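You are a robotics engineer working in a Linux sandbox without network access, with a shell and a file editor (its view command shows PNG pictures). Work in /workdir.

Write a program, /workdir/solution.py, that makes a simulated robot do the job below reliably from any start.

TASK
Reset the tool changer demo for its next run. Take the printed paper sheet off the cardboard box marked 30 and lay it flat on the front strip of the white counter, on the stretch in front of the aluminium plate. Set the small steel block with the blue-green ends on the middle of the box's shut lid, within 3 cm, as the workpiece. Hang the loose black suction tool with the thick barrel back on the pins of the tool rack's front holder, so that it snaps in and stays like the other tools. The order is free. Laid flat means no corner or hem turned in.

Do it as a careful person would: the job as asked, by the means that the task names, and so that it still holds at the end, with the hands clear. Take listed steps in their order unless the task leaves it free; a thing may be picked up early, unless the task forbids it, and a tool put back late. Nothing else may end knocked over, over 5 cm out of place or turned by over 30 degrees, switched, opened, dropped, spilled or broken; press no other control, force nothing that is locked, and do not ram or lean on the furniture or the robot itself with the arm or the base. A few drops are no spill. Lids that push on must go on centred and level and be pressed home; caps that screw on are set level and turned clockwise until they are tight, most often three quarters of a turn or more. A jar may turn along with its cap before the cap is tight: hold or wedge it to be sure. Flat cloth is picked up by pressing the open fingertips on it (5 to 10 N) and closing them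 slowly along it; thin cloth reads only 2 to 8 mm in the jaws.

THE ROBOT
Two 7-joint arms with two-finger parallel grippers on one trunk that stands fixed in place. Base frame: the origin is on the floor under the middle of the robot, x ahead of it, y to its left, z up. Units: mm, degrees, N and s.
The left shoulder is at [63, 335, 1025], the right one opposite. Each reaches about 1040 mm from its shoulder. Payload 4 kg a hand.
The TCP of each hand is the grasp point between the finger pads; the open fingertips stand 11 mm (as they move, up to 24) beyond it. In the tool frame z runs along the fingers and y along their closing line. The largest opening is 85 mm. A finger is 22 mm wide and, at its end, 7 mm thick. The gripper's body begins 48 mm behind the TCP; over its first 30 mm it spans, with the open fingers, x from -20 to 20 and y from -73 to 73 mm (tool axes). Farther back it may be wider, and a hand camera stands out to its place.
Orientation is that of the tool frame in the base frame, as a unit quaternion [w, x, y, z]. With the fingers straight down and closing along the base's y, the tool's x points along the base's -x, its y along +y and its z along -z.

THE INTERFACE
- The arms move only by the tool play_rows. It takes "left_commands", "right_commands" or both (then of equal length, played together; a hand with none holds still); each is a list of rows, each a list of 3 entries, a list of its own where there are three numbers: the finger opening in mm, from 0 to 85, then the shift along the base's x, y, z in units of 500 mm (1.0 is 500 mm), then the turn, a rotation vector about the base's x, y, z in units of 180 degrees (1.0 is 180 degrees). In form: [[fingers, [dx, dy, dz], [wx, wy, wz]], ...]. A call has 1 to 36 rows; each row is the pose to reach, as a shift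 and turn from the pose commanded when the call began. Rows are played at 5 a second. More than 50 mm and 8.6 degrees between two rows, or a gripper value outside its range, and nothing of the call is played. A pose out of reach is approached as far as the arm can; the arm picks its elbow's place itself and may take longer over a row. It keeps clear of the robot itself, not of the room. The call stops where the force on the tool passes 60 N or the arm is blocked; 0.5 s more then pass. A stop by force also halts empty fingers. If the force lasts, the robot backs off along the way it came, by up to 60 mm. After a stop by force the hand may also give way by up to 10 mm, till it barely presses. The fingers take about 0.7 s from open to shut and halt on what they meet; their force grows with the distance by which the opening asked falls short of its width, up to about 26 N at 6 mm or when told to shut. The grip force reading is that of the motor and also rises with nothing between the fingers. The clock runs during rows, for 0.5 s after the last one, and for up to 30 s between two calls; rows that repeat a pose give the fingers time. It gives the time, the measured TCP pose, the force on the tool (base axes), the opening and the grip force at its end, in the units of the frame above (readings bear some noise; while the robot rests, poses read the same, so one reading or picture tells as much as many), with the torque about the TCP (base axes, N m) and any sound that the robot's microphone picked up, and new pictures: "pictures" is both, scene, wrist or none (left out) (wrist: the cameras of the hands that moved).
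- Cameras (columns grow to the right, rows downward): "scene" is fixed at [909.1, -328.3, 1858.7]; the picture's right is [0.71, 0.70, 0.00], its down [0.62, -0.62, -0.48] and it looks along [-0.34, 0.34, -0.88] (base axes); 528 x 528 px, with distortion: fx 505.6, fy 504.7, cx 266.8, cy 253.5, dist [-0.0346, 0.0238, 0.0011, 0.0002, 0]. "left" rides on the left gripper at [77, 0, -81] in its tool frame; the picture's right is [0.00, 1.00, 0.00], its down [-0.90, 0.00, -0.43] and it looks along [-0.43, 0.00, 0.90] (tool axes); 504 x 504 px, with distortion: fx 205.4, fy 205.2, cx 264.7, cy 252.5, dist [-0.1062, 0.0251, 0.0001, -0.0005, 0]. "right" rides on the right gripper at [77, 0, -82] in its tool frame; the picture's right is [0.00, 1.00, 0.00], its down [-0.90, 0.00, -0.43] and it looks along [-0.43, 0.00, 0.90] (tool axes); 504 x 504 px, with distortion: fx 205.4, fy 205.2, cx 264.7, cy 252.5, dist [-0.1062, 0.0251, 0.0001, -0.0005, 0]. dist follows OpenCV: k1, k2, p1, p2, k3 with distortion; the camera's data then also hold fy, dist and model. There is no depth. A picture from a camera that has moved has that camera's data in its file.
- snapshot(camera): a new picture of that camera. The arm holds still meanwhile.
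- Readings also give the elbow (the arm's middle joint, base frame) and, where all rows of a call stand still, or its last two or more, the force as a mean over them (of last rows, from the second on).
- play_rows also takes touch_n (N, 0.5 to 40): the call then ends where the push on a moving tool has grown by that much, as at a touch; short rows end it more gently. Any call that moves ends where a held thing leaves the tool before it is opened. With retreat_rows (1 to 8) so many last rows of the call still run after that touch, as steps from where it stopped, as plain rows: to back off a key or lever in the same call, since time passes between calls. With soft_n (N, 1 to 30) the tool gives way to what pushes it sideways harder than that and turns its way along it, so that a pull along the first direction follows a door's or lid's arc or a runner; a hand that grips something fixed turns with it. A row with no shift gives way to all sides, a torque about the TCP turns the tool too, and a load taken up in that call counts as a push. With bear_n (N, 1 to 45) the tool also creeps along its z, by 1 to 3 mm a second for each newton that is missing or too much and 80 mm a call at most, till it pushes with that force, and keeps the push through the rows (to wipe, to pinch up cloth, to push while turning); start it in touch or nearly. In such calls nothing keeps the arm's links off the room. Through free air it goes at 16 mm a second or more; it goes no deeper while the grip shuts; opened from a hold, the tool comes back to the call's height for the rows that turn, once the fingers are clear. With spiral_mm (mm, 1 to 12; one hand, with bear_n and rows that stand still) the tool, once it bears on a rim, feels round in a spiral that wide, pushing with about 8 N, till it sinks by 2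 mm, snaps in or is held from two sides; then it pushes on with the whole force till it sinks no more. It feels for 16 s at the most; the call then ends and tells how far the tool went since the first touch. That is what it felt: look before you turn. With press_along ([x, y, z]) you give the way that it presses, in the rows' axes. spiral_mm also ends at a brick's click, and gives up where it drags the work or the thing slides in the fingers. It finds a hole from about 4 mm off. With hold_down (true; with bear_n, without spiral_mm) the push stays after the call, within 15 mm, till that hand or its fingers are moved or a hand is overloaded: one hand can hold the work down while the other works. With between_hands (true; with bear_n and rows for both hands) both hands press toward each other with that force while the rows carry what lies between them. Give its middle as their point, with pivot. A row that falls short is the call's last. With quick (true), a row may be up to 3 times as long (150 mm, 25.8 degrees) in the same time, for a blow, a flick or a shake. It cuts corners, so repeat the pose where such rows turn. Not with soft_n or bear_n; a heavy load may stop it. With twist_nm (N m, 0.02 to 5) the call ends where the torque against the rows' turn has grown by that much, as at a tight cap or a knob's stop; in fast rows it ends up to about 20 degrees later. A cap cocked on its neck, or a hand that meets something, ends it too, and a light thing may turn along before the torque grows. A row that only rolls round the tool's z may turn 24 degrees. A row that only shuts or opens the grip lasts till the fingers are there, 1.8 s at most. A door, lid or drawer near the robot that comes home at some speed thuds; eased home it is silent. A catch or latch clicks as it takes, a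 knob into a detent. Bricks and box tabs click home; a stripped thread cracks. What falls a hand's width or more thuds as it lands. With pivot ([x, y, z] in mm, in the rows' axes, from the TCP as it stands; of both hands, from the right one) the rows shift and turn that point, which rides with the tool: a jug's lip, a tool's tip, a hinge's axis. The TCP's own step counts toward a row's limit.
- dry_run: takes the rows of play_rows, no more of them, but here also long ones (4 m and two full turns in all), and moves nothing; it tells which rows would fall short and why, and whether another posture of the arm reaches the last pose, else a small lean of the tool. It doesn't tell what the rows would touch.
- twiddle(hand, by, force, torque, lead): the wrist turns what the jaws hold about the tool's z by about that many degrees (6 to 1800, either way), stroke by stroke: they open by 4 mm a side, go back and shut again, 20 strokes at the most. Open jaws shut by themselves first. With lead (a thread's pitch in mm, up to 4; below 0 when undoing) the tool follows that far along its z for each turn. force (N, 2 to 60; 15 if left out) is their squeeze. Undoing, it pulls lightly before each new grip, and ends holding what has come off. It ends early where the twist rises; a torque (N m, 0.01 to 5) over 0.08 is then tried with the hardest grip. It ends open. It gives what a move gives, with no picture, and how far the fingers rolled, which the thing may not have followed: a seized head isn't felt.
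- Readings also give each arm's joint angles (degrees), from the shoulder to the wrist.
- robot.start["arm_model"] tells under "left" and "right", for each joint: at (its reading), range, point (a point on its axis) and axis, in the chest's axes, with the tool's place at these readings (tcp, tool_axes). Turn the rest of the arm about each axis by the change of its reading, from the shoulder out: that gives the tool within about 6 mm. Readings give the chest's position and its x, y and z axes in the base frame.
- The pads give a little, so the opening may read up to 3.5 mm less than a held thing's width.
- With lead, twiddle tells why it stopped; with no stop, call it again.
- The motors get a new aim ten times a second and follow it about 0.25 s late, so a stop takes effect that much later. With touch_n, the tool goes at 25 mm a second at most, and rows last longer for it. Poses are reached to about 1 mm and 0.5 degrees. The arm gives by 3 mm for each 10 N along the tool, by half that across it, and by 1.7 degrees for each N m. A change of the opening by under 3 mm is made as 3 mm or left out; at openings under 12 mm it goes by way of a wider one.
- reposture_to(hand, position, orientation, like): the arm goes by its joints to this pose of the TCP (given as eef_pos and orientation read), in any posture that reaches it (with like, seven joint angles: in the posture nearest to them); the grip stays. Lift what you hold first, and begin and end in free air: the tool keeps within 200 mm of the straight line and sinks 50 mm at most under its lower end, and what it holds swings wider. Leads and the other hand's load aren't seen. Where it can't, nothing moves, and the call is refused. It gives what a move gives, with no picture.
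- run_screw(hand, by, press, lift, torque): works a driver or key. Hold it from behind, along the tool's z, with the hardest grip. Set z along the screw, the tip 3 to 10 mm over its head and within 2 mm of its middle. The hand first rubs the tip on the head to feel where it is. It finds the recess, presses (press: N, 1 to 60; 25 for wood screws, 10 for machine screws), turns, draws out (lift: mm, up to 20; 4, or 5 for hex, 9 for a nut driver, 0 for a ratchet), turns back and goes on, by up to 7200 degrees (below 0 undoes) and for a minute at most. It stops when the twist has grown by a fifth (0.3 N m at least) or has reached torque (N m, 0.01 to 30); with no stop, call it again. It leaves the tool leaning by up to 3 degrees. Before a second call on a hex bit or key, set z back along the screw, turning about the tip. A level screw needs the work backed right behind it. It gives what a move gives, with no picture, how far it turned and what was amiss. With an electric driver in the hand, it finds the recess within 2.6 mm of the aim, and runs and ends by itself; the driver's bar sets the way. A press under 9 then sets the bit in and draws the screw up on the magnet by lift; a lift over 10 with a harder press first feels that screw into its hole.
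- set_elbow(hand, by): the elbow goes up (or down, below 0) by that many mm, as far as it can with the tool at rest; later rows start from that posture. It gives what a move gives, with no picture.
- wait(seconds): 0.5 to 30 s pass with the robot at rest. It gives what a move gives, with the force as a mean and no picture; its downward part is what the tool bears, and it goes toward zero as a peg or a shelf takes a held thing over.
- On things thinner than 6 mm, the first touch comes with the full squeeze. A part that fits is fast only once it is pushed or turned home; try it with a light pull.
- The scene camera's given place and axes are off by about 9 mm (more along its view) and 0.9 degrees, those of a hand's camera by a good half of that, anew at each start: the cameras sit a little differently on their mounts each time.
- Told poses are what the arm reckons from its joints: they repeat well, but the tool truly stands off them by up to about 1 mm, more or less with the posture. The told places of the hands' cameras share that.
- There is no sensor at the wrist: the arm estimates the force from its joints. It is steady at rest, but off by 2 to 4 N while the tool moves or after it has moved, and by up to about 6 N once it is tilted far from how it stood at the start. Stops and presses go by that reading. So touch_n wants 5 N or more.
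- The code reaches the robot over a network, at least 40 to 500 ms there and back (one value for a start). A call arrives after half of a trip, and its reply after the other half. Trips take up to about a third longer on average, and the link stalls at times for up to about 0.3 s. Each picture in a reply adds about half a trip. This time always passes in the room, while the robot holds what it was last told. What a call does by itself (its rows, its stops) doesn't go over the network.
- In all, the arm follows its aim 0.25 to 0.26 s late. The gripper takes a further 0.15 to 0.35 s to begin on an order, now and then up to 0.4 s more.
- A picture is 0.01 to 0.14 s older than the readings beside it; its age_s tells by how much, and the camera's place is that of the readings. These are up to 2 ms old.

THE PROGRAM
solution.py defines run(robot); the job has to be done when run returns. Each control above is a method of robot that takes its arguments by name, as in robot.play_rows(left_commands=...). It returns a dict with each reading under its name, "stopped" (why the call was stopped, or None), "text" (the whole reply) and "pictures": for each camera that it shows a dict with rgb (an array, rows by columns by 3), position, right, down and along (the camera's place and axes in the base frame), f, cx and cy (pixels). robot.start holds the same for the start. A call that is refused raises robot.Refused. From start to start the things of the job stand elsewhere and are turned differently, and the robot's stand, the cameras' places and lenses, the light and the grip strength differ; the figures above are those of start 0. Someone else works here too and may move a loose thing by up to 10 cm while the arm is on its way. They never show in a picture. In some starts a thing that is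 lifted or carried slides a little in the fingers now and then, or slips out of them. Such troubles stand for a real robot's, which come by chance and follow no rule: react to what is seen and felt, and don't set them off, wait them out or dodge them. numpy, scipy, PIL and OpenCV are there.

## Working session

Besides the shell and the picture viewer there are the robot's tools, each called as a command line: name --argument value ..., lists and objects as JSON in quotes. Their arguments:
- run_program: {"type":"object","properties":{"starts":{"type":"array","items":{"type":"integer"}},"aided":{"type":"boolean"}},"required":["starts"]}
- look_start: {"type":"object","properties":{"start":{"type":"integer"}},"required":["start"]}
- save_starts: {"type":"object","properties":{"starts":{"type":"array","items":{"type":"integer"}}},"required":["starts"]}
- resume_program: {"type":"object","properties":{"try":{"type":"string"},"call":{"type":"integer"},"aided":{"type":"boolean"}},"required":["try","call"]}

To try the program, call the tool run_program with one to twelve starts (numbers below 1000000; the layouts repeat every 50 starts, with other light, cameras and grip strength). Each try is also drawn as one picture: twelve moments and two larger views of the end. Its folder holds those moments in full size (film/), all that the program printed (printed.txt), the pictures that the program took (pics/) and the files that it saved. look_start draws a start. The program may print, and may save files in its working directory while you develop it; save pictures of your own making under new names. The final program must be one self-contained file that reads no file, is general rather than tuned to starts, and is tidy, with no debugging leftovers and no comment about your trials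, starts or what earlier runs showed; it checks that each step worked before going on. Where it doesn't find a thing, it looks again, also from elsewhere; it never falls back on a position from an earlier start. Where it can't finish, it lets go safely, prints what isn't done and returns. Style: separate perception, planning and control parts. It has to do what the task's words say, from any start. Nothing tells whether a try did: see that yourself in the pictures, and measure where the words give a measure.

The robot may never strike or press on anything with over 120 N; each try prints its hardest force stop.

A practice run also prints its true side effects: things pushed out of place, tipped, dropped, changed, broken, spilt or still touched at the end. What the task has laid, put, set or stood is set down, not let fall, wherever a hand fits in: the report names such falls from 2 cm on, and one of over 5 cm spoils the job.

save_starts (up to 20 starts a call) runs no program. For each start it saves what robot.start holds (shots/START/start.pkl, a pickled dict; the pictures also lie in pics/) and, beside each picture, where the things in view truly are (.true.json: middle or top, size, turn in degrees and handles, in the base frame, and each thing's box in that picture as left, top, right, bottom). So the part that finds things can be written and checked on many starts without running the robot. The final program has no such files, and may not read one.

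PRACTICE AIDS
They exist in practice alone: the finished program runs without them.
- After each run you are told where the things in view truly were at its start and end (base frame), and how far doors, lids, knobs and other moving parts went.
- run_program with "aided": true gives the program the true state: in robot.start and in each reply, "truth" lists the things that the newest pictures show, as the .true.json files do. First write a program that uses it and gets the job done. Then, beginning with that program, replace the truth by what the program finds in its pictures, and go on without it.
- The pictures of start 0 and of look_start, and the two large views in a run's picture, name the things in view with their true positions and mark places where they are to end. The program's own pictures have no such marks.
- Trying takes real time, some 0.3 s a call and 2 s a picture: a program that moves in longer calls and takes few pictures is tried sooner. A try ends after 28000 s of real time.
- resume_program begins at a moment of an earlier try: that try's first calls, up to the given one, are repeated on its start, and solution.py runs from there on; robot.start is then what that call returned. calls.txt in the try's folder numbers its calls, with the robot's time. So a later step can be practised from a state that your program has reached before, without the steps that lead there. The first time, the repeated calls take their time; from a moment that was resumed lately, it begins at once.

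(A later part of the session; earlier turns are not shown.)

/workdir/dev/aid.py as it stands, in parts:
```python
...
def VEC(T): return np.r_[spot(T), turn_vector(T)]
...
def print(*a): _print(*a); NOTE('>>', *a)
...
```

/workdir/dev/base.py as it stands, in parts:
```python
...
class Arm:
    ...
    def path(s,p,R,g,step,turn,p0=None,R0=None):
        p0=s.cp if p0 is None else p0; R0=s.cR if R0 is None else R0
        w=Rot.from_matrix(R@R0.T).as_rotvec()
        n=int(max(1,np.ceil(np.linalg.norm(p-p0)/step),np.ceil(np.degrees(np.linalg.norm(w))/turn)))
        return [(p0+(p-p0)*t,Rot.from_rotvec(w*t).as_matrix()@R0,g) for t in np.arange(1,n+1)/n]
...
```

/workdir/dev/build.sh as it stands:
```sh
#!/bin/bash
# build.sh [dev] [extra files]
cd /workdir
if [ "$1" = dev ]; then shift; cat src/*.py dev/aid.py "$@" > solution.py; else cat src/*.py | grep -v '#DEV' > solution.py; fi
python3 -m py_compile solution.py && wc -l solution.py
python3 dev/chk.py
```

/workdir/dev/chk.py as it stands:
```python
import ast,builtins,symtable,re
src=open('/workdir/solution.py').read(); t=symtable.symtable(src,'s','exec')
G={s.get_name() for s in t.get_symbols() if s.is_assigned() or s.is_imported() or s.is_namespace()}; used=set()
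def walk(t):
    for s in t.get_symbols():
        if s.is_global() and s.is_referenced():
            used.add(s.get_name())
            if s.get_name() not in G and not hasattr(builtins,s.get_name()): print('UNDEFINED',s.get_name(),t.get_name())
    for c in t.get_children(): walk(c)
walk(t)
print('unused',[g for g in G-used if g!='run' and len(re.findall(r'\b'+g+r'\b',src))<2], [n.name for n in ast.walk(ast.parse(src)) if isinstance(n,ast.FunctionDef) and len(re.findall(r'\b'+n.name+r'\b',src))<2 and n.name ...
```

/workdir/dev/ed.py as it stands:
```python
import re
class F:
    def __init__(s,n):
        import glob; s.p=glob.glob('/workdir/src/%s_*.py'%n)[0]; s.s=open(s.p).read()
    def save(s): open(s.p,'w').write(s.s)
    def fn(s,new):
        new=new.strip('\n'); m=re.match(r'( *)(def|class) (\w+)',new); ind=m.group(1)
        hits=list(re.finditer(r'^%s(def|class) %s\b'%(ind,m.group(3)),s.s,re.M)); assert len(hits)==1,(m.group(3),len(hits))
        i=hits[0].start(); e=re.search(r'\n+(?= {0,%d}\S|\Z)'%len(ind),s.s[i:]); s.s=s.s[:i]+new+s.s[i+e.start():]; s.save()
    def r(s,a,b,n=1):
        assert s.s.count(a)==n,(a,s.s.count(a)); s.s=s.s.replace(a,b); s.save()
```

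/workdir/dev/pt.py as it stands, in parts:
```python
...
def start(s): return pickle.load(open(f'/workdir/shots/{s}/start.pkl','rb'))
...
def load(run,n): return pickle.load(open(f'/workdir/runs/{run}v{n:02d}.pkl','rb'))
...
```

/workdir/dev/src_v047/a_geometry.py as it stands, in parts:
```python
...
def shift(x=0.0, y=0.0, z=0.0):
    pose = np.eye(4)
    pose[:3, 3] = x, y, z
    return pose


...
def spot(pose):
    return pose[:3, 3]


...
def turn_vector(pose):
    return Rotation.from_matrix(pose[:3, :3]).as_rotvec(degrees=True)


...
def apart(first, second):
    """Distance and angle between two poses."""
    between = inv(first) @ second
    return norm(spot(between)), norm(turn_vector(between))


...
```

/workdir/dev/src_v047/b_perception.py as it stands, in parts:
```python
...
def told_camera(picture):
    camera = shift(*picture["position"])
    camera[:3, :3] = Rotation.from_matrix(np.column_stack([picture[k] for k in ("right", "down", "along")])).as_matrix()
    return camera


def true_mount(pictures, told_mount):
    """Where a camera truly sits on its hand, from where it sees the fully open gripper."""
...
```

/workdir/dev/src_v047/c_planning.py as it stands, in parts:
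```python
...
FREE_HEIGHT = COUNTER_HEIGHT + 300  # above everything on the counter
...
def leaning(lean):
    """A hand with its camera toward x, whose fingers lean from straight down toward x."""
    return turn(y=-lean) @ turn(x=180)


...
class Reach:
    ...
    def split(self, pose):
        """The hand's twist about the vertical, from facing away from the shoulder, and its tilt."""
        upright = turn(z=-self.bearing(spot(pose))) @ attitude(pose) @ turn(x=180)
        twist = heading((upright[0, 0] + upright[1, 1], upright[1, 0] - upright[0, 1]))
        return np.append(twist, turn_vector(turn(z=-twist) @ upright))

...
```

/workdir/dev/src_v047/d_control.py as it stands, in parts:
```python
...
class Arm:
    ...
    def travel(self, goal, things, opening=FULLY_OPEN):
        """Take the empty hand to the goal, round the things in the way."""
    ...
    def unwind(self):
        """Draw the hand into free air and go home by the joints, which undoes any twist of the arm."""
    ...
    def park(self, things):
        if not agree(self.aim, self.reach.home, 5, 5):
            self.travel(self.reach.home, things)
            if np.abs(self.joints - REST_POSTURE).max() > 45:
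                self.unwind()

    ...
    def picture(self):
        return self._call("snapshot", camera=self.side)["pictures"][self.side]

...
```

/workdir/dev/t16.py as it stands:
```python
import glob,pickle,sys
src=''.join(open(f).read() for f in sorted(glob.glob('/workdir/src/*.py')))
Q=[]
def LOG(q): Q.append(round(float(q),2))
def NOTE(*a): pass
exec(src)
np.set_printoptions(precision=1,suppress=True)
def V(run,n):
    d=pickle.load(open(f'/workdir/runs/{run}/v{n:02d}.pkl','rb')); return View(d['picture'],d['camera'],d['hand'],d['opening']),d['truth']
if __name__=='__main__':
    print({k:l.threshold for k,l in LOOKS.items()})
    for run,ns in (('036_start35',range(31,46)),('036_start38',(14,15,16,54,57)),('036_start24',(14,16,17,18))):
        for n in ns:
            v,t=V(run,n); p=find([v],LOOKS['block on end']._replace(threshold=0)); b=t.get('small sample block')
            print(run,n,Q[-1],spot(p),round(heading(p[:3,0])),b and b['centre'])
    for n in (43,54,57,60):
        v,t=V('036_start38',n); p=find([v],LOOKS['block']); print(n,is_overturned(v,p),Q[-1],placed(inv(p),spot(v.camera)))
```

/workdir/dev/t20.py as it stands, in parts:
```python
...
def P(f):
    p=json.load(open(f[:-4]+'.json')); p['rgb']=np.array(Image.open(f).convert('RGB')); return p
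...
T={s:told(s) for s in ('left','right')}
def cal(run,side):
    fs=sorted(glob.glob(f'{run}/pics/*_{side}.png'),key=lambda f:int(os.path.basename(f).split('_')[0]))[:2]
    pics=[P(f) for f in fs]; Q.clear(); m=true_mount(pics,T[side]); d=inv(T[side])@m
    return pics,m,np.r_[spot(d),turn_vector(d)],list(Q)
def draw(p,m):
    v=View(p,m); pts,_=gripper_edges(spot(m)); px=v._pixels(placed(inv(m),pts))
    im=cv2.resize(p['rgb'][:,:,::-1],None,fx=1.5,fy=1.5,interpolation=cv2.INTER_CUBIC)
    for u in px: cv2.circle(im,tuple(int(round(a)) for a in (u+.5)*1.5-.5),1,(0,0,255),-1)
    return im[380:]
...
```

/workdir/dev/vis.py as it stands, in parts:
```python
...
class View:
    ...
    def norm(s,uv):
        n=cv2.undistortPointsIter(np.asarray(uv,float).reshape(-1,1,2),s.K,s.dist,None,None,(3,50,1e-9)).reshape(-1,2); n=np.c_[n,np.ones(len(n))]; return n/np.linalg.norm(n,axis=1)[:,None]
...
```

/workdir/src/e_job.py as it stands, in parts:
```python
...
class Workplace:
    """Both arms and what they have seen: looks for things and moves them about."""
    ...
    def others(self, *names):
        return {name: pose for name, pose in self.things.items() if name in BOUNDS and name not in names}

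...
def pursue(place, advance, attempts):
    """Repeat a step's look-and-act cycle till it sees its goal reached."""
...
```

View /tmp/a.png

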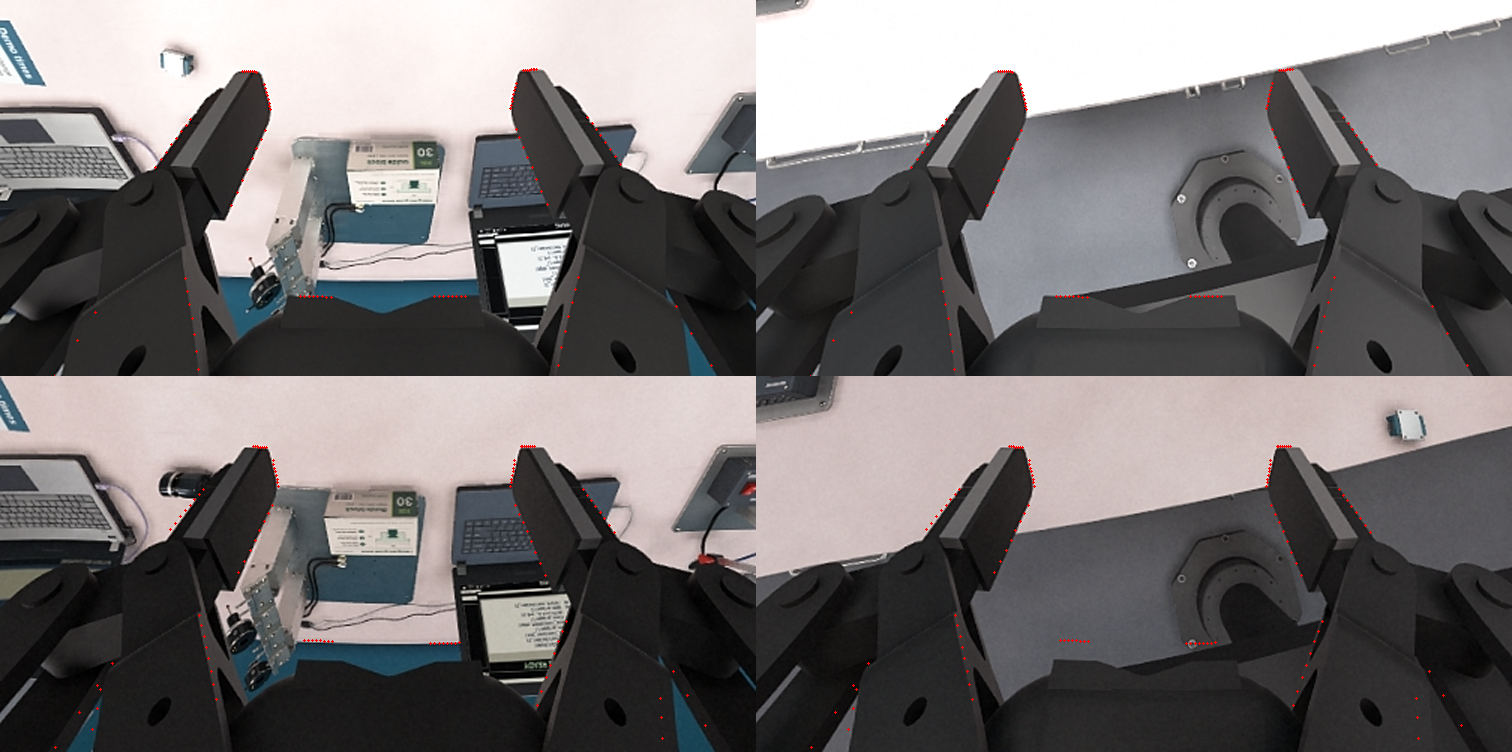

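```bash
cd /workdir && cat > dev/t21.py <<'E'
import sys; sys.path.insert(0,'/workdir/dev')
from t20 import *
from multiprocessing import Pool
for f in sorted(glob.glob('/workdir/shots/*/start.pkl'))[:4]:
    s=pickle.load(open(f,'rb')); side='left'
    w,x,y,z=s[side+'_orientation']; h=shift(*s[side+'_eef_pos']); h[:3,:3]=Rotation.from_quat([x,y,z,w]).as_matrix()
    print(f.split('/')[-2],spot(inv(h)@told_camera(s['pictures'][side])))
runs={r.split('_start')[1]:r for r in sorted(glob.glob('/workdir/runs/0*')) if r.split('/')[-1][:3] in('026','028','029','030','034','035','039','043','047')}
def job(a):
    run,side=a
    pics,m,d,q=cal(run,side)
    mx=dict(pics[0],rgb=np.max([p['rgb'] for p in pics],axis=0))
    Q.clear(); m2=true_mount([mx],T[side]); d2=inv(T[side])@m2
    return run.split('/')[-1],side,d,q,np.r_[spot(d2),turn_vector(d2)],list(Q),apart(m,m2)
R=Pool(2).map(job,[(r,s) for r in runs.values() for s in ('left','right')])
print(len(R))
for r in R:
    if r[6][0]>1.2 or r[6][1]>0.8 or norm(r[2][3:])>1.6 or norm(r[4][3:])>1.6 or r[0][-4:] in('4026','3014'): print(*r[:6])
np.set_printoptions(precision=2)
print(np.percentile([r[6] for r in R],[50,90,97],axis=0)); print(np.std([r[2] for r in R],axis=0),np.std([r[4] for r in R],axis=0),np.mean([r[4]-r[2] for r in R if r[6][1]<1],axis=0))
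print(np.percentile([r[3][0] for r in R],[0,10,50]),np.percentile([r[5][0] for r in R],[0,10,50]))
E
time OMP_NUM_THREADS=1 python3 dev/t21.py
```

```text
0 [ 77.1  -0.  -81.6]
1 [ 76.7  -0.2 -82. ]
10 [ 76.7   0.1 -81.5]
1000 [ 77.1   0.  -81.7]
154
034_start2029 left [ 1.9 -1.2  9.3  0.   0.6  0.2] [0.4, -0.16] [ 3.4  2.9  6.2  2.1 -0.2  0.3] [0.44, -0.4]
039_start3014 left [ 0.2  1.6 -4.6 -0.2  0.6  0.4] [0.61, -0.02] [ 0.2  1.6 -4.6 -0.2  0.6  0.4] [0.7, -0.02]
039_start3014 right [-2.3  5.4  5.   0.2  0.4  0.1] [0.55, 0.08] [-2.3  5.4  4.9  0.2  0.4  0.1] [0.63, 0.08]
043_start4013 right [-2.3  0.2  6.4  1.8 -0.2  1.4] [0.39, -0.0] [-2.7  0.6  6.1  2.  -0.   1.4] [0.44, -0.02]
043_start4015 left [ 4.1  4.4  7.3  4.1 -1.2  0.3] [0.41, -0.49] [ 2.6  3.4  7.2  3.4 -0.5  0.3] [0.45, -0.24]
047_start4026 left [ 2.6 -1.5 13.3  0.2  0.1  0.4] [0.38, 0.07] [ 4.8  3.8 10.4  3.4 -0.9  0.5] [0.42, -0.29]
047_start4026 right [ 0.7 -0.9 -3.3  0.4 -0.3 -0.3] [0.57, -0.15] [ 0.7 -0.9 -3.3  0.3 -0.3 -0.3] [0.69, -0.14]
[[0.05 0.03]
 [0.13 0.08]
 [0.33 0.15]]
[3.18 2.77 6.72 0.52 0.32 0.35] [3.2  2.77 6.65 0.59 0.31 0.35] [-0.01  0.01 -0.   -0.    0.01 -0.  ]
[0.34 0.42 0.55] [0.35 0.46 0.63]
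real	3m49.158s
user	5m58.848s
sys	1m0.788s
```

save_starts --starts '[4026,4015]'

```text
shots/4026: start.pkl, pics/000_scene.true.json, pics/000_right.true.json, pics/000_left.true.json
shots/4015: start.pkl, pics/000_scene.true.json, pics/000_right.true.json, pics/000_left.true.json
```

```bash
cd /workdir && cat > /tmp/e.py <<'E'
import sys; sys.path.insert(0,'dev')
from ed import F
F('e').r('''            arm.unwind()
            arm.travel(overview, self.others())
            shots = [self.start_shots[arm.side], (arm.picture(), arm.pose)]
''','''            against_white = shift(610, 300 * side, FREE_HEIGHT - 30) @ leaning(62)
            arm.unwind()
            shots = [self.start_shots[arm.side]]
            for station in (overview, against_white):
                arm.travel(station, self.others())
                shots.append((arm.picture(), arm.pose))
            arm.park(self.others())
''')
E
python3 /tmp/e.py
cat > dev/surveyonly.py <<'E'

def _run(robot):
    place = Workplace(robot)
    pursue(place, place.survey, 3)
    for a in place.arms.values(): NOTE('mount', VEC(inv(np.mean(a.told_mounts, axis=0)) @ a.mount))
E
dev/build.sh dev dev/surveyonly.py
```

```text
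1568 solution.py
unused [] []
```

run_program --starts '[4026,4015,4013,2029]' --aided true

```text
start 4026: the program ran to its end; ended at 98 s after 39 calls; force stops 0; side effects: none; picture: runs/049_start4026/film.png
truly, at the start (base frame, mm): printed paper sheet middle [845.0, 95.0, 918.0], its own corners [[791.0, 177.0, 918.0], [792.0, 13.0, 920.0], [899.0, 13.0, 918.0], [898.0, 178.0, 919.0]], 100% lying open; counter front strip top [605.0, 120.0, 850.0], turned -90.0 degrees; small sample block middle [599.0, -274.0, 859.0], turned 73.0 degrees; box top top [846.0, 95.0, 918.0], turned -90.0 degrees; front tool holder middle [873.0, -90.0, 1028.0], turned 87.0 degrees
truly, at the end (base frame, mm): printed paper sheet middle [845.0, 95.0, 918.0], its own corners [[791.0, 177.0, 918.0], [792.0, 13.0, 920.0], [899.0, 13.0, 918.0], [898.0, 178.0, 919.0]], 100% lying open; counter front strip top [605.0, 120.0, 850.0], turned -90.0 degrees; small sample block middle [599.0, -274.0, 859.0], turned 73.0 degrees; box top top [846.0, 95.0, 918.0], turned -90.0 degrees; front tool holder middle [873.0, -90.0, 1028.0], turned 87.0 degrees; suction tool middle [770.0, -266.0, 874.0], turned -90.0 degrees
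truly, parts that move: dark laptop down key slides from 0 (shut) to 2 (open) mm: -0 at the start, -0 to -0 on the way, -0 at the end; dark laptop up key slides from 0 (shut) to 2 (open) mm: -0 at the start, -0 to -0 on the way, -0 at the end; dark laptop right key slides from 0 (shut) to 2 (open) mm: -0 at the start, -0 to -0 on the way, -0 at the end; dark laptop left key slides from 0 (shut) to 2 (open) mm: -0 at the start, -0 to -0 on the way, -0 at the end; dark laptop ctrl key slides from 0 (shut) to 2 (open) mm: -0 at the start, -0 to -0 on the way, -0 at the end; dark laptop alt key slides from 0 (shut) to 2 (open) mm: -0 at the start, -0 to -0 on the way, -0 at the end; white cardboard box lid turns from 0 (shut) to 165 (open) degrees: -0 at the start, -0 to -0 on the way, -0 at the end; dark laptop shift key slides from 0 (shut) to 2 (open) mm: -0 at the start, -0 to -0 on the way, -0 at the end

start 4015: the program ran to its end; ended at 106 s after 39 calls; force stops 0; side effects: none; picture: runs/049_start4015/film.png
truly, at the start (base frame, mm): printed paper sheet middle [795.0, 45.0, 918.0], its own corners [[741.0, 128.0, 918.0], [742.0, -37.0, 920.0], [849.0, -37.0, 918.0], [848.0, 128.0, 919.0]], 100% lying open; counter front strip top [555.0, 70.0, 850.0], turned -90.0 degrees; small sample block middle [458.0, -175.0, 859.0], turned -103.0 degrees; box top top [796.0, 45.0, 918.0], turned -90.0 degrees; front tool holder middle [823.0, -140.0, 1028.0], turned 87.0 degrees
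truly, at the end (base frame, mm): printed paper sheet middle [795.0, 45.0, 918.0], its own corners [[741.0, 128.0, 918.0], [742.0, -37.0, 920.0], [849.0, -37.0, 918.0], [848.0, 128.0, 919.0]], 100% lying open; counter front strip top [555.0, 70.0, 850.0], turned -90.0 degrees; small sample block middle [458.0, -175.0, 859.0], turned -103.0 degrees; box top top [796.0, 45.0, 918.0], turned -90.0 degrees; front tool holder middle [823.0, -140.0, 1028.0], turned 87.0 degrees; white cardboard box lid middle [791.0, 45.0, 916.0], turned to -0.0 degrees (shut 0.0, open 165.0); white cardboard box middle [796.0, 45.0, 886.0], turned -90.0 degrees; touch probe tool middle [895.0, -198.0, 1032.0], turned 87.0 degrees; suction tool middle [720.0, -316.0, 874.0], turned -90.0 degrees
truly, parts that move: dark laptop ctrl key slides from 0 (shut) to 2 (open) mm: -0 at the start, -0 to -0 on the way, -0 at the end; dark laptop left key slides from 0 (shut) to 2 (open) mm: -0 at the start, -0 to -0 on the way, -0 at the end; dark laptop alt key slides from 0 (shut) to 2 (open) mm: -0 at the start, -0 to -0 on the way, -0 at the end; dark laptop up key slides from 0 (shut) to 2 (open) mm: -0 at the start, -0 to -0 on the way, -0 at the end; dark laptop down key slides from 0 (shut) to 2 (open) mm: -0 at the start, -0 to -0 on the way, -0 at the end; dark laptop right key slides from 0 (shut) to 2 (open) mm: -0 at the start, -0 to -0 on the way, -0 at the end; dark laptop space key slides from 0 (shut) to 2 (open) mm: -0 at the start, -0 to -0 on the way, -0 at the end; dark laptop slash key slides from 0 (shut) to 2 (open) mm: -0 at the start, -0 to -0 on the way, -0 at the end

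start 4013: the program ran to its end; ended at 89 s after 39 calls; force stops 0; side effects: none; picture: runs/049_start4013/film.png
truly, at the start (base frame, mm): printed paper sheet middle [795.0, 45.0, 918.0], its own corners [[741.0, 127.0, 918.0], [742.0, -37.0, 920.0], [849.0, -37.0, 918.0], [848.0, 128.0, 919.0]], 100% lying open; counter front strip top [555.0, 70.0, 850.0], turned -90.0 degrees; small sample block middle [628.0, -254.0, 859.0], turned -161.0 degrees; box top top [796.0, 45.0, 918.0], turned -90.0 degrees; front tool holder middle [823.0, -140.0, 1028.0], turned 87.0 degrees
truly, at the end (base frame, mm): printed paper sheet middle [795.0, 45.0, 918.0], its own corners [[741.0, 127.0, 918.0], [742.0, -37.0, 920.0], [849.0, -37.0, 918.0], [848.0, 128.0, 919.0]], 100% lying open; counter front strip top [555.0, 70.0, 850.0], turned -90.0 degrees; small sample block middle [628.0, -254.0, 859.0], turned -161.0 degrees; box top top [796.0, 45.0, 918.0], turned -90.0 degrees; front tool holder middle [823.0, -140.0, 1028.0], turned 87.0 degrees; white cardboard box lid middle [791.0, 45.0, 916.0], turned to -0.0 degrees (shut 0.0, open 165.0); white cardboard box middle [796.0, 45.0, 886.0], turned -90.0 degrees; touch probe tool middle [895.0, -199.0, 1032.0], turned 87.0 degrees; suction tool middle [720.0, -316.0, 874.0], turned -90.0 degrees
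truly, parts that move: dark laptop ctrl key slides from 0 (shut) to 2 (open) mm: -0 at the start, -0 to -0 on the way, -0 at the end; dark laptop left key slides from 0 (shut) to 2 (open) mm: -0 at the start, -0 to -0 on the way, -0 at the end; dark laptop alt key slides from 0 (shut) to 2 (open) mm: -0 at the start, -0 to -0 on the way, -0 at the end; dark laptop up key slides from 0 (shut) to 2 (open) mm: -0 at the start, -0 to -0 on the way, -0 at the end; dark laptop down key slides from 0 (shut) to 2 (open) mm: -0 at the start, -0 to -0 on the way, -0 at the end; dark laptop right key slides from 0 (shut) to 2 (open) mm: -0 at the start, -0 to -0 on the way, -0 at the end; dark laptop space key slides from 0 (shut) to 2 (open) mm: -0 at the start, -0 to -0 on the way, -0 at the end; dark laptop slash key slides from 0 (shut) to 2 (open) mm: -0 at the start, -0 to -0 on the way, -0 at the end

start 2029: the program ran to its end; ended at 97 s after 39 calls; force stops 0; side effects: none; picture: runs/049_start2029/film.png
truly, at the start (base frame, mm): printed paper sheet middle [745.0, 95.0, 918.0], its own corners [[691.0, 177.0, 918.0], [692.0, 13.0, 920.0], [799.0, 13.0, 918.0], [798.0, 178.0, 919.0]], 100% lying open; counter front strip top [505.0, 120.0, 850.0], turned -90.0 degrees; small sample block middle [561.0, -99.0, 859.0], turned -178.0 degrees; box top top [746.0, 95.0, 918.0], turned -90.0 degrees; front tool holder middle [773.0, -90.0, 1028.0], turned 87.0 degrees
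truly, at the end (base frame, mm): printed paper sheet middle [745.0, 95.0, 918.0], its own corners [[691.0, 177.0, 918.0], [692.0, 13.0, 920.0], [799.0, 13.0, 918.0], [798.0, 178.0, 919.0]], 100% lying open; counter front strip top [505.0, 120.0, 850.0], turned -90.0 degrees; small sample block middle [561.0, -99.0, 859.0], turned -178.0 degrees; box top top [746.0, 95.0, 918.0], turned -90.0 degrees; front tool holder middle [773.0, -90.0, 1028.0], turned 87.0 degrees; touch probe tool middle [845.0, -149.0, 1032.0], turned 87.0 degrees; suction tool middle [670.0, -266.0, 874.0], turned -90.0 degrees; white cardboard box lid middle [741.0, 95.0, 916.0], turned to -0.0 degrees (shut 0.0, open 165.0); white cardboard box middle [746.0, 95.0, 886.0], turned -90.0 degrees
truly, parts that move: white cardboard box lid turns from 0 (shut) to 165 (open) degrees: -0 at the start, -0 to -0 on the way, -0 at the end; dark laptop down key slides from 0 (shut) to 2 (open) mm: -0 at the start, -0 to -0 on the way, -0 at the end; dark laptop up key slides from 0 (shut) to 2 (open) mm: -0 at the start, -0 to -0 on the way, -0 at the end; dark laptop right key slides from 0 (shut) to 2 (open) mm: -0 at the start, -0 to -0 on the way, -0 at the end; dark laptop left key slides from 0 (shut) to 2 (open) mm: -0 at the start, -0 to -0 on the way, -0 at the end; dark laptop ctrl key slides from 0 (shut) to 2 (open) mm: -0 at the start, -0 to -0 on the way, -0 at the end; dark laptop alt key slides from 0 (shut) to 2 (open) mm: -0 at the start, -0 to -0 on the way, -0 at the end; dark laptop shift key slides from 0 (shut) to 2 (open) mm: -0 at the start, -0 to -0 on the way, -0 at the end
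```

```bash
cd /workdir && cp dev/solution_v047.py solution.py; for r in runs/048_*; do echo == $r; sed 's/  */ /g' $r/log.txt | grep -E "pic 5|mount|>>|short" | grep -v "see box" | cut -c1-150; done; python3 - <<'E'
import sys; sys.path.insert(0,'/workdir/dev')
from t20 import *
rows=[]
for r in sorted(glob.glob('/workdir/runs/048_*')):
    row=[]
    for n in (2,5):
        d=pickle.load(open(f'{r}/v{n:02d}.pkl','rb')); row.append(draw(d['picture'],inv(d['hand'])@d['camera']))
    rows.append(np.hstack(row))
cv2.imwrite('/tmp/a.png',cv2.resize(np.vstack(rows),None,fx=.8,fy=.8,interpolation=cv2.INTER_AREA))
E
```

```text
== runs/048_*sed: can't read runs/048_*/log.txt: No such file or directory
Traceback (most recent call last):
  File "<stdin>", line 9, in <module>
ValueError: need at least one array to concatenate
```

View /tmp/a.png

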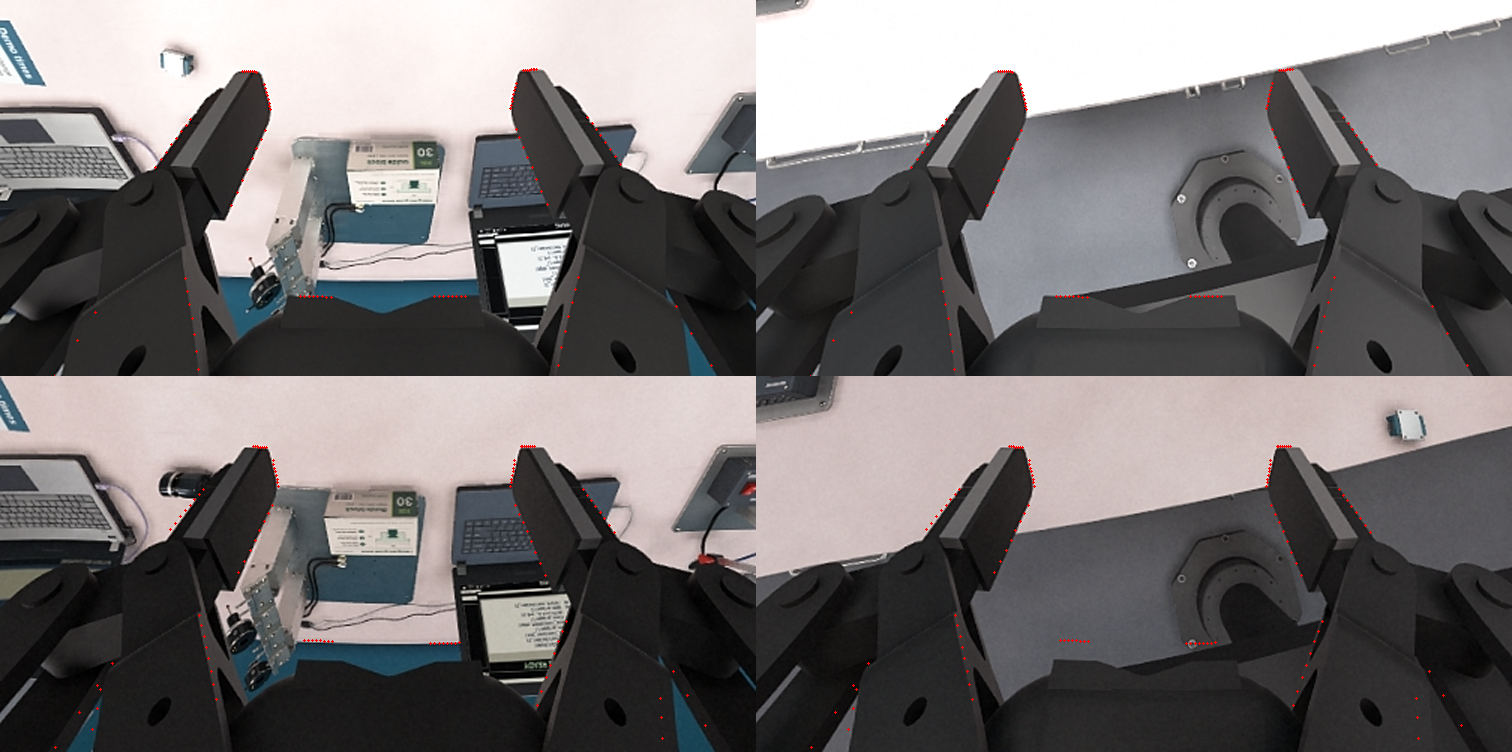

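```bash
cd /workdir; ls runs | tail -8; grep -E "pic 5|mount|>>|short" runs/049_*/log.txt | head -60; cmp solution.py dev/solution_v047.py; diff -r src dev/src_v047
```

```text
047_start4026
047_start4027
047_start4028
047_start4029
049_start2029
049_start4013
049_start4015
049_start4026
runs/049_start2029/log.txt:[24] see rack pic 5 [0.41, -0.14, 0.53, -0.11, 0.52] [ 773.9  -88.2 1028. ] yaw -3.53 err [ 0.9  1.8 -0. ] (87.0, 45)
runs/049_start2029/log.txt:[24] see tool pic 5 [0.65] [ 670.4 -265.5  874. ] yaw -183.78 roll -0.00 pitch 0.00 err [0.4 0.5 0. ] (-90.0, 1)
runs/049_start2029/log.txt:[24] see block pic 5 [0.55] [560.8 -98.8 859. ] yaw 1.78 err [-0.2  0.2  0. ] (-178.0, 0)
runs/049_start2029/log.txt:[24] see sheet pic 5 [0.65] [746.   96.4 918. ] yaw 0.01 err [1.  1.4 0. ] (None, None)
runs/049_start2029/log.txt:[24] see box pic 5 [0.65] [746.   96.4 918. ] yaw 0.01 err [-0.   1.4  0. ] (-90.0, None)
runs/049_start2029/log.txt:[39] mount [ 1.8 -1.2  9.4 -0.   0.5  0.2]
runs/049_start2029/log.txt:[39] mount [-5.1 -2.   2.5 -0.4  0.1 -0.2]
runs/049_start4013/log.txt:[24] see rack pic 5 [0.59, -0.06, 0.4, 0.05, 0.48] [ 823.1 -134.1 1028. ] yaw -5.79 err [ 0.1  5.9 -0. ] (87.0, 45)
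runs/049_start4013/log.txt:[24] see tool pic 5 [0.62] [ 719.2 -315.2  874. ] yaw -185.49 roll -0.00 pitch 0.00 err [-0.8  0.8  0. ] (-90.0, 1)
runs/049_start4013/log.txt:[24] see block pic 5 [0.77] [ 626.6 -252.8  859. ] yaw 19.53 err [-1.4  1.2  0. ] (-161.0, 0)
runs/049_start4013/log.txt:[24] see sheet pic 5 [0.54] [795.   46.8 918. ] yaw 0.36 err [0.  1.8 0. ] (None, None)
runs/049_start4013/log.txt:[24] see box pic 5 [0.54] [795.   46.8 918. ] yaw 0.36 err [-1.   1.8  0. ] (-90.0, None)
runs/049_start4013/log.txt:[39] mount [-3.  -1.1 -6.3  0.4 -0.  -0.4]
runs/049_start4013/log.txt:[39] mount [-4.3 -4.1  9.9 -0.4 -0.4  0.3]
runs/049_start4015/log.txt:[24] see rack pic 5 [0.41, 0.0, 0.47, -0.03, 0.56] [ 832.9 -131.3 1028. ] yaw -10.61 err [ 9.9  8.7 -0. ] (87.0, 45)
runs/049_start4015/log.txt:[24] see tool pic 5 [0.61] [ 719.5 -316.   874. ] yaw -184.36 roll -0.00 pitch 0.00 err [-0.5 -0.   0. ] (-90.0, 1)
runs/049_start4015/log.txt:[24] see block pic 5 [0.54] [ 457.5 -174.5  859. ] yaw -104.15 err [-0.5  0.5  0. ] (-103.0, 0)
runs/049_start4015/log.txt:[24] see sheet pic 5 [0.44] [796.4  45.8 918. ] yaw 0.81 err [1.4 0.8 0. ] (None, None)
runs/049_start4015/log.txt:[24] see box pic 5 [0.44] [796.4  45.8 918. ] yaw 0.81 err [0.4 0.8 0. ] (-90.0, None)
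runs/049_start4015/log.txt:[39] mount [ 3.2  0.5  7.8  1.3 -0.7  0.7]
runs/049_start4015/log.txt:[39] mount [-0.5 -3.5  6.9  0.2 -0.5  0.1]
runs/049_start4026/log.txt:[24] see rack pic 5 [0.4, 0.05, 0.62, -0.14, 0.45] [ 878.9  -83.6 1028. ] yaw -7.11 err [ 5.9  6.4 -0. ] (87.0, 45)
runs/049_start4026/log.txt:[24] see tool pic 5 [0.59] [ 769.5 -265.6  874. ] yaw -183.43 roll -0.00 pitch 0.00
runs/049_start4026/log.txt:[24] see block pic 5 [0.66] [ 596.7 -273.7  859. ] yaw 73.15 err [-2.3  0.3  0. ] (73.0, 0)
runs/049_start4026/log.txt:[24] see sheet pic 5 [0.62] [844.4  95.9 918. ] yaw 0.10 err [-0.6  0.9  0. ] (None, None)
runs/049_start4026/log.txt:[24] see box pic 5 [0.62] [844.4  95.9 918. ] yaw 0.10 err [-1.6  0.9  0. ] (-90.0, None)
runs/049_start4026/log.txt:[39] mount [ 2.5 -1.5 13.5  0.2 -0.1  0.4]
runs/049_start4026/log.txt:[39] mount [ 1.  -1.1 -3.5  0.5 -0.4 -0.2]
diff -r src/e_job.py dev/src_v047/e_job.py
42d41
<             against_white = shift(610, 300 * side, FREE_HEIGHT - 30) @ leaning(62)
44,48c43,44
<             shots = [self.start_shots[arm.side]]
<             for station in (overview, against_white):
<                 arm.travel(station, self.others())
<                 shots.append((arm.picture(), arm.pose))
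<             arm.park(self.others())
---
>             arm.travel(overview, self.others())
>             shots = [self.start_shots[arm.side], (arm.picture(), arm.pose)]
```

```bash
cd /workdir; cat dev/t20.py; sed -n 25,110p src/e_job.py; grep -n "def true_mount" -A75 src/b_perception.py; ls runs/049_start4015; cat runs/049_start4015/log.txt | cut -c1-200
```

```text
import sys; sys.path.insert(0,'/workdir/dev')
from t16 import *
import json,os
from PIL import Image
def P(f):
    p=json.load(open(f[:-4]+'.json')); p['rgb']=np.array(Image.open(f).convert('RGB')); return p
def told(side):
    s=pickle.load(open(sorted(glob.glob('/workdir/shots/*/start.pkl'))[0],'rb'))
    w,x,y,z=s[side+'_orientation']; h=shift(*s[side+'_eef_pos']); h[:3,:3]=Rotation.from_quat([x,y,z,w]).as_matrix()
    return inv(h)@told_camera(s['pictures'][side])
T={s:told(s) for s in ('left','right')}
def cal(run,side):
    fs=sorted(glob.glob(f'{run}/pics/*_{side}.png'),key=lambda f:int(os.path.basename(f).split('_')[0]))[:2]
    pics=[P(f) for f in fs]; Q.clear(); m=true_mount(pics,T[side]); d=inv(T[side])@m
    return pics,m,np.r_[spot(d),turn_vector(d)],list(Q)
def draw(p,m):
    v=View(p,m); pts,_=gripper_edges(spot(m)); px=v._pixels(placed(inv(m),pts))
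    im=cv2.resize(p['rgb'][:,:,::-1],None,fx=1.5,fy=1.5,interpolation=cv2.INTER_CUBIC)
    for u in px: cv2.circle(im,tuple(int(round(a)) for a in (u+.5)*1.5-.5),1,(0,0,255),-1)
    return im[380:]
if __name__=='__main__':
    rows=[]
    for run in ('047_start4026','043_start4015'):
        pics,m,d,q=cal('/workdir/runs/'+run,'left'); print(run,d,q); rows.append(np.hstack([draw(p,m) for p in pics]))
    cv2.imwrite('/tmp/a.png',np.vstack(rows))
        return True

    def use(self, side):
        """The arm on that side, with the other one out of its way."""
        for arm in self.arms.values():
            if arm.side != side:
                arm.park(self.others())
        return self.arms[side]

    # ---- looking

    def survey(self):
        """Calibrate the hand cameras, get a first idea of where things are, and find the strip."""
        views = []
        for arm in self.arms.values():
            side = arm.reach.outward
            overview = shift(450, 225 * side, COUNTER_HEIGHT + 350) @ turn(z=-10 * side) @ leaning(45)
            against_white = shift(610, 300 * side, FREE_HEIGHT - 30) @ leaning(62)
            arm.unwind()
            shots = [self.start_shots[arm.side]]
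            for station in (overview, against_white):
                arm.travel(station, self.others())
                shots.append((arm.picture(), arm.pose))
            arm.park(self.others())
            arm.calibrate(shots)
            views += [arm.view_of(picture) for picture, _ in shots]
        for name, look in (("rack", "rack"), ("tool", "tool"), ("block", "block"),
                           ("sheet", "sheet on lid"), ("box", "sheet on lid")):
            pose = find(views, LOOKS[look]._replace(threshold=0.3))
            CHECK(name, pose)  #DEV
            if pose is not None:
                self.things[name] = pose
        rack = self.measure_rack()
        for y in (-100, 100, -250):
            view = self.look_down_on(np.array([450, y, COUNTER_HEIGHT]), 400, (-18, -12))
            edge = view and find_counter_edge(view)
            if edge is not None:
                self.strip = edge @ shift(12 + STRIP_DEPTH / 2, placed(inv(edge), spot(rack))[1] + np.mean(PLATE_SPAN))
                return True
        raise Setback("the counter's edge is not to be seen")

    def look_at(self, target, offsets, side):
        """A view of the target from the first of the offsets that the hand can reach, or None."""
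        arm = self.arms[side]
        goal = arm.reach.viewpoint(arm.mount, target, offsets, self.others())
        if goal is not None and target[1] * arm.reach.outward > -FARTHEST_ACROSS:
            with suppress(NoWay):
                self.use(side).travel(goal, self.others())
                return arm.look()
        return None

    def look_down_on(self, target, distance, slants, nearer_hand=True):
        for side in ("left", "right") if (target[1] > 0) == nearer_hand else ("right", "left"):
            facing = turn(z=self.arms[side].reach.bearing(target))
            view = self.look_at(target, [placed(facing @ turn(y=-slant), (0, 0, distance)) for slant in slants], side)
            if view is not None:
                return view
        return None

    def views_along_counter(self, first):
        """Overviews of the whole counter, beginning near the given point."""
        stations = np.concatenate([lattice(560, (-520, -260, -10, 250), COUNTER_HEIGHT + 100),
                                   lattice(760, (130, -130, -330), COUNTER_HEIGHT + 100)])
        return filter(None, (self.look_down_on(station, 300, (20, 35, 50))
                             for station in stations[norm(stations - first, axis=1).argsort()]))

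    def likely_places(self, name, looks):
        """Where the thing was last seen, then wherever a search along the counter shows its like."""
        if name in self.things:
            yield self.things[name]
            yield shift(-50, -40, 50) @ self.things[name]
        for view in self.views_along_counter(spot(self.things.get(name, shift(y=-300)))):
            yield from (pose for pose in (find([view], LOOKS[look]) for look in looks) if pose is not None)

    def sight(self, guess, looks, slants):
        """The pose of a thing near the guess, which of the looks it has and the view that shows it, or None."""
        for view in filter(None, (self.look_down_on(spot(guess), 230, slants, nearer) for nearer in (True, False))):
            for look in looks:
                pose = find([view], LOOKS[look])
                if pose is not None and apart(pose, guess)[0] < 150:
                    return pose, look, view
        return None

    def locate(self, name, looks, slants=(15, 30, 45, 60)):
        """Search for the thing till it is sighted; if it lies well aside, a second view is aimed at it."""
        for guess in self.likely_places(name, looks):
393:def true_mount(pictures, told_mount):
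394-    """Where a camera truly sits on its hand, from where it sees the fully open gripper."""
395-    views = [View(picture, told_mount) for picture in pictures]
396-    eye, focal = spot(told_mount), pictures[0]["f"]
397-    across, along = range(-20, 21, 2), range(-33, 34, 3)
398-    poses = np.array([shift(*offset) for offset in placed(attitude(told_mount), lattice(across, across, along))])
399-    silhouette = [border("black", *gripper_edges(eye), (2.5 / focal, 6 / focal))]
400-    rough, quality = refine(views, silhouette, poses[score(views, silhouette, poses).argmax()], (1, 1, 1, 0, 0, 0))
401-    LOG(quality)  #DEV
402-
403-    def outline_at(fit):
404-        gripper = rough @ shift(*fit[:3]) @ turn(*fit[3:6])
405-        points, outward = gripper_edges(placed(inv(gripper), eye))
406-        return placed(gripper, points), placed(attitude(gripper), outward) / focal
407-
408-    def misfit(fit, edges, weights):
409-        """Pixels between outline and edges; the last unknown is how far blur fattens the gripper."""
410-        points, outward = outline_at(fit)
411-        across = np.sum((edges - points) * outward, axis=1) / np.sum(outward * outward, axis=1)
412-        return np.append(weights * (across - fit[6]), 0.5 * fit[3:])
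413-
414-    fit = np.zeros(7)
415-    for reach in (4, 2.5, 2):
416-        points, outward = outline_at(fit)
417-        scans = points[:, None] + np.arange(-reach, reach, 0.1)[:, None] * outward[:, None]
418-        light = mean_of_seen([view.read("light", np.eye(4)[None], np.concatenate(scans)) for view in views])
419-        slopes = gaussian_filter1d(light.reshape(len(points), -1), 4, order=1, mode="nearest")
420-        edges = scans[np.arange(len(points)), slopes.argmax(axis=1)]
421-        weights = np.clip(40 * slopes.max(axis=1) - 0.3, 0, 1)
422-        fit = least_squares(misfit, fit, loss="cauchy", f_scale=0.25, args=(edges, weights)).x
423-    LOG(fit[6])  #DEV
424-    return inv(rough @ shift(*fit[:3]) @ turn(*fit[3:6])) @ told_mount
425-
426-
calls.txt
film
film.png
joints.txt
log.txt
pics
printed.txt
solution.py
v00.pkl
v01.pkl
v02.pkl
v03.pkl
v04.pkl
v05.pkl
v06.pkl
v07.pkl
v08.pkl
v09.pkl
v10.pkl
[24] see rack pic 5 [0.41, 0.0, 0.47, -0.03, 0.56] [ 832.9 -131.3 1028. ] yaw -10.61 err [ 9.9  8.7 -0. ] (87.0, 45)
[24] see tool pic 5 [0.61] [ 719.5 -316.   874. ] yaw -184.36 roll -0.00 pitch 0.00 err [-0.5 -0.   0. ] (-90.0, 1)
[24] see block pic 5 [0.54] [ 457.5 -174.5  859. ] yaw -104.15 err [-0.5  0.5  0. ] (-103.0, 0)
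[24] see sheet pic 5 [0.44] [796.4  45.8 918. ] yaw 0.81 err [1.4 0.8 0. ] (None, None)
[24] see box pic 5 [0.44] [796.4  45.8 918. ] yaw 0.81 err [0.4 0.8 0. ] (-90.0, None)
[27] see rack pic 6 [0.75] [ 820.2 -142.1 1028. ] yaw -0.67 err [-2.8 -2.1 -0. ] (87.0, 45)
[30] see rack pic 7 [0.81] [ 823.  -138.9 1028. ] yaw -3.41 err [ 0.   1.1 -0. ] (87.0, 45)
[33] see rack pic 8 [0.85] [ 823.2 -139.1 1027.5] yaw -3.38 err [ 0.2  0.9 -0.5] (87.0, 45)
[36] see rack pic 9 [0.77] [ 823.2 -139.2 1027.2] yaw -3.33 err [ 0.2  0.8 -0.8] (87.0, 45)
[39] edge 0.87 [419.3 -36.  850.    0.    0.   -0.3]
[39] mount [ 3.2  0.5  7.8  1.3 -0.7  0.7]
[39] mount [-0.5 -3.5  6.9  0.2 -0.5  0.1]
[39] cpu 23.00
[39] final [240.  45.  68.] 920.00 1.00 [-338. -220.  -59.] 0 [-103. -176. -154.] 1
```

```bash
cd /workdir; cat dev/t16.py; ls runs/049_start4015/pics; cat > /tmp/t21.py <<'E'
import sys; sys.path.insert(0,'/workdir/dev')
from t20 import *
def cal3(run,side,n=3):
    fs=sorted(glob.glob(f'{run}/pics/*_{side}.png'),key=lambda f:int(os.path.basename(f).split('_')[0]))[:n]
    pics=[P(f) for f in fs]; Q.clear(); m=true_mount(pics,T[side]); d=inv(T[side])@m
    return pics,m,np.r_[spot(d),turn_vector(d)],list(Q)
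rows=[]
for run in ('049_start4026','049_start4015'):
    pics,m,d,q=cal3('/workdir/runs/'+run,'left'); print(run,d,q); rows.append(np.hstack([draw(p,m) for p in pics[1:]]))
cv2.imwrite('/tmp/a.png',np.vstack(rows))
E
cp /tmp/t21.py dev/t21.py; python3 dev/t21.py
```

```text
import glob,pickle,sys
src=''.join(open(f).read() for f in sorted(glob.glob('/workdir/src/*.py')))
Q=[]
def LOG(q): Q.append(round(float(q),2))
def NOTE(*a): pass
exec(src)
np.set_printoptions(precision=1,suppress=True)
def V(run,n):
    d=pickle.load(open(f'/workdir/runs/{run}/v{n:02d}.pkl','rb')); return View(d['picture'],d['camera'],d['hand'],d['opening']),d['truth']
if __name__=='__main__':
    print({k:l.threshold for k,l in LOOKS.items()})
    for run,ns in (('036_start35',range(31,46)),('036_start38',(14,15,16,54,57)),('036_start24',(14,16,17,18))):
        for n in ns:
            v,t=V(run,n); p=find([v],LOOKS['block on end']._replace(threshold=0)); b=t.get('small sample block')
            print(run,n,Q[-1],spot(p),round(heading(p[:3,0])),b and b['centre'])
    for n in (43,54,57,60):
        v,t=V('036_start38',n); p=find([v],LOOKS['block']); print(n,is_overturned(v,p),Q[-1],placed(inv(p),spot(v.camera)))
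000_left.json
000_left.png
000_right.json
000_right.png
000_scene.json
000_scene.png
006_left.json
006_left.png
010_left.json
010_left.png
022_right.json
022_right.png
026_right.json
026_right.png
036_right.json
036_right.png
040_right.json
040_right.png
044_right.json
044_right.png
047_right.json
047_right.png
051_right.json
051_right.png
049_start4026 [ 2.6 -1.5 13.3  0.2  0.1  0.3] [0.4, 0.05]
049_start4015 [ 3.2  0.7  7.8  1.5 -0.6  0.6] [0.41, 0.0]
```

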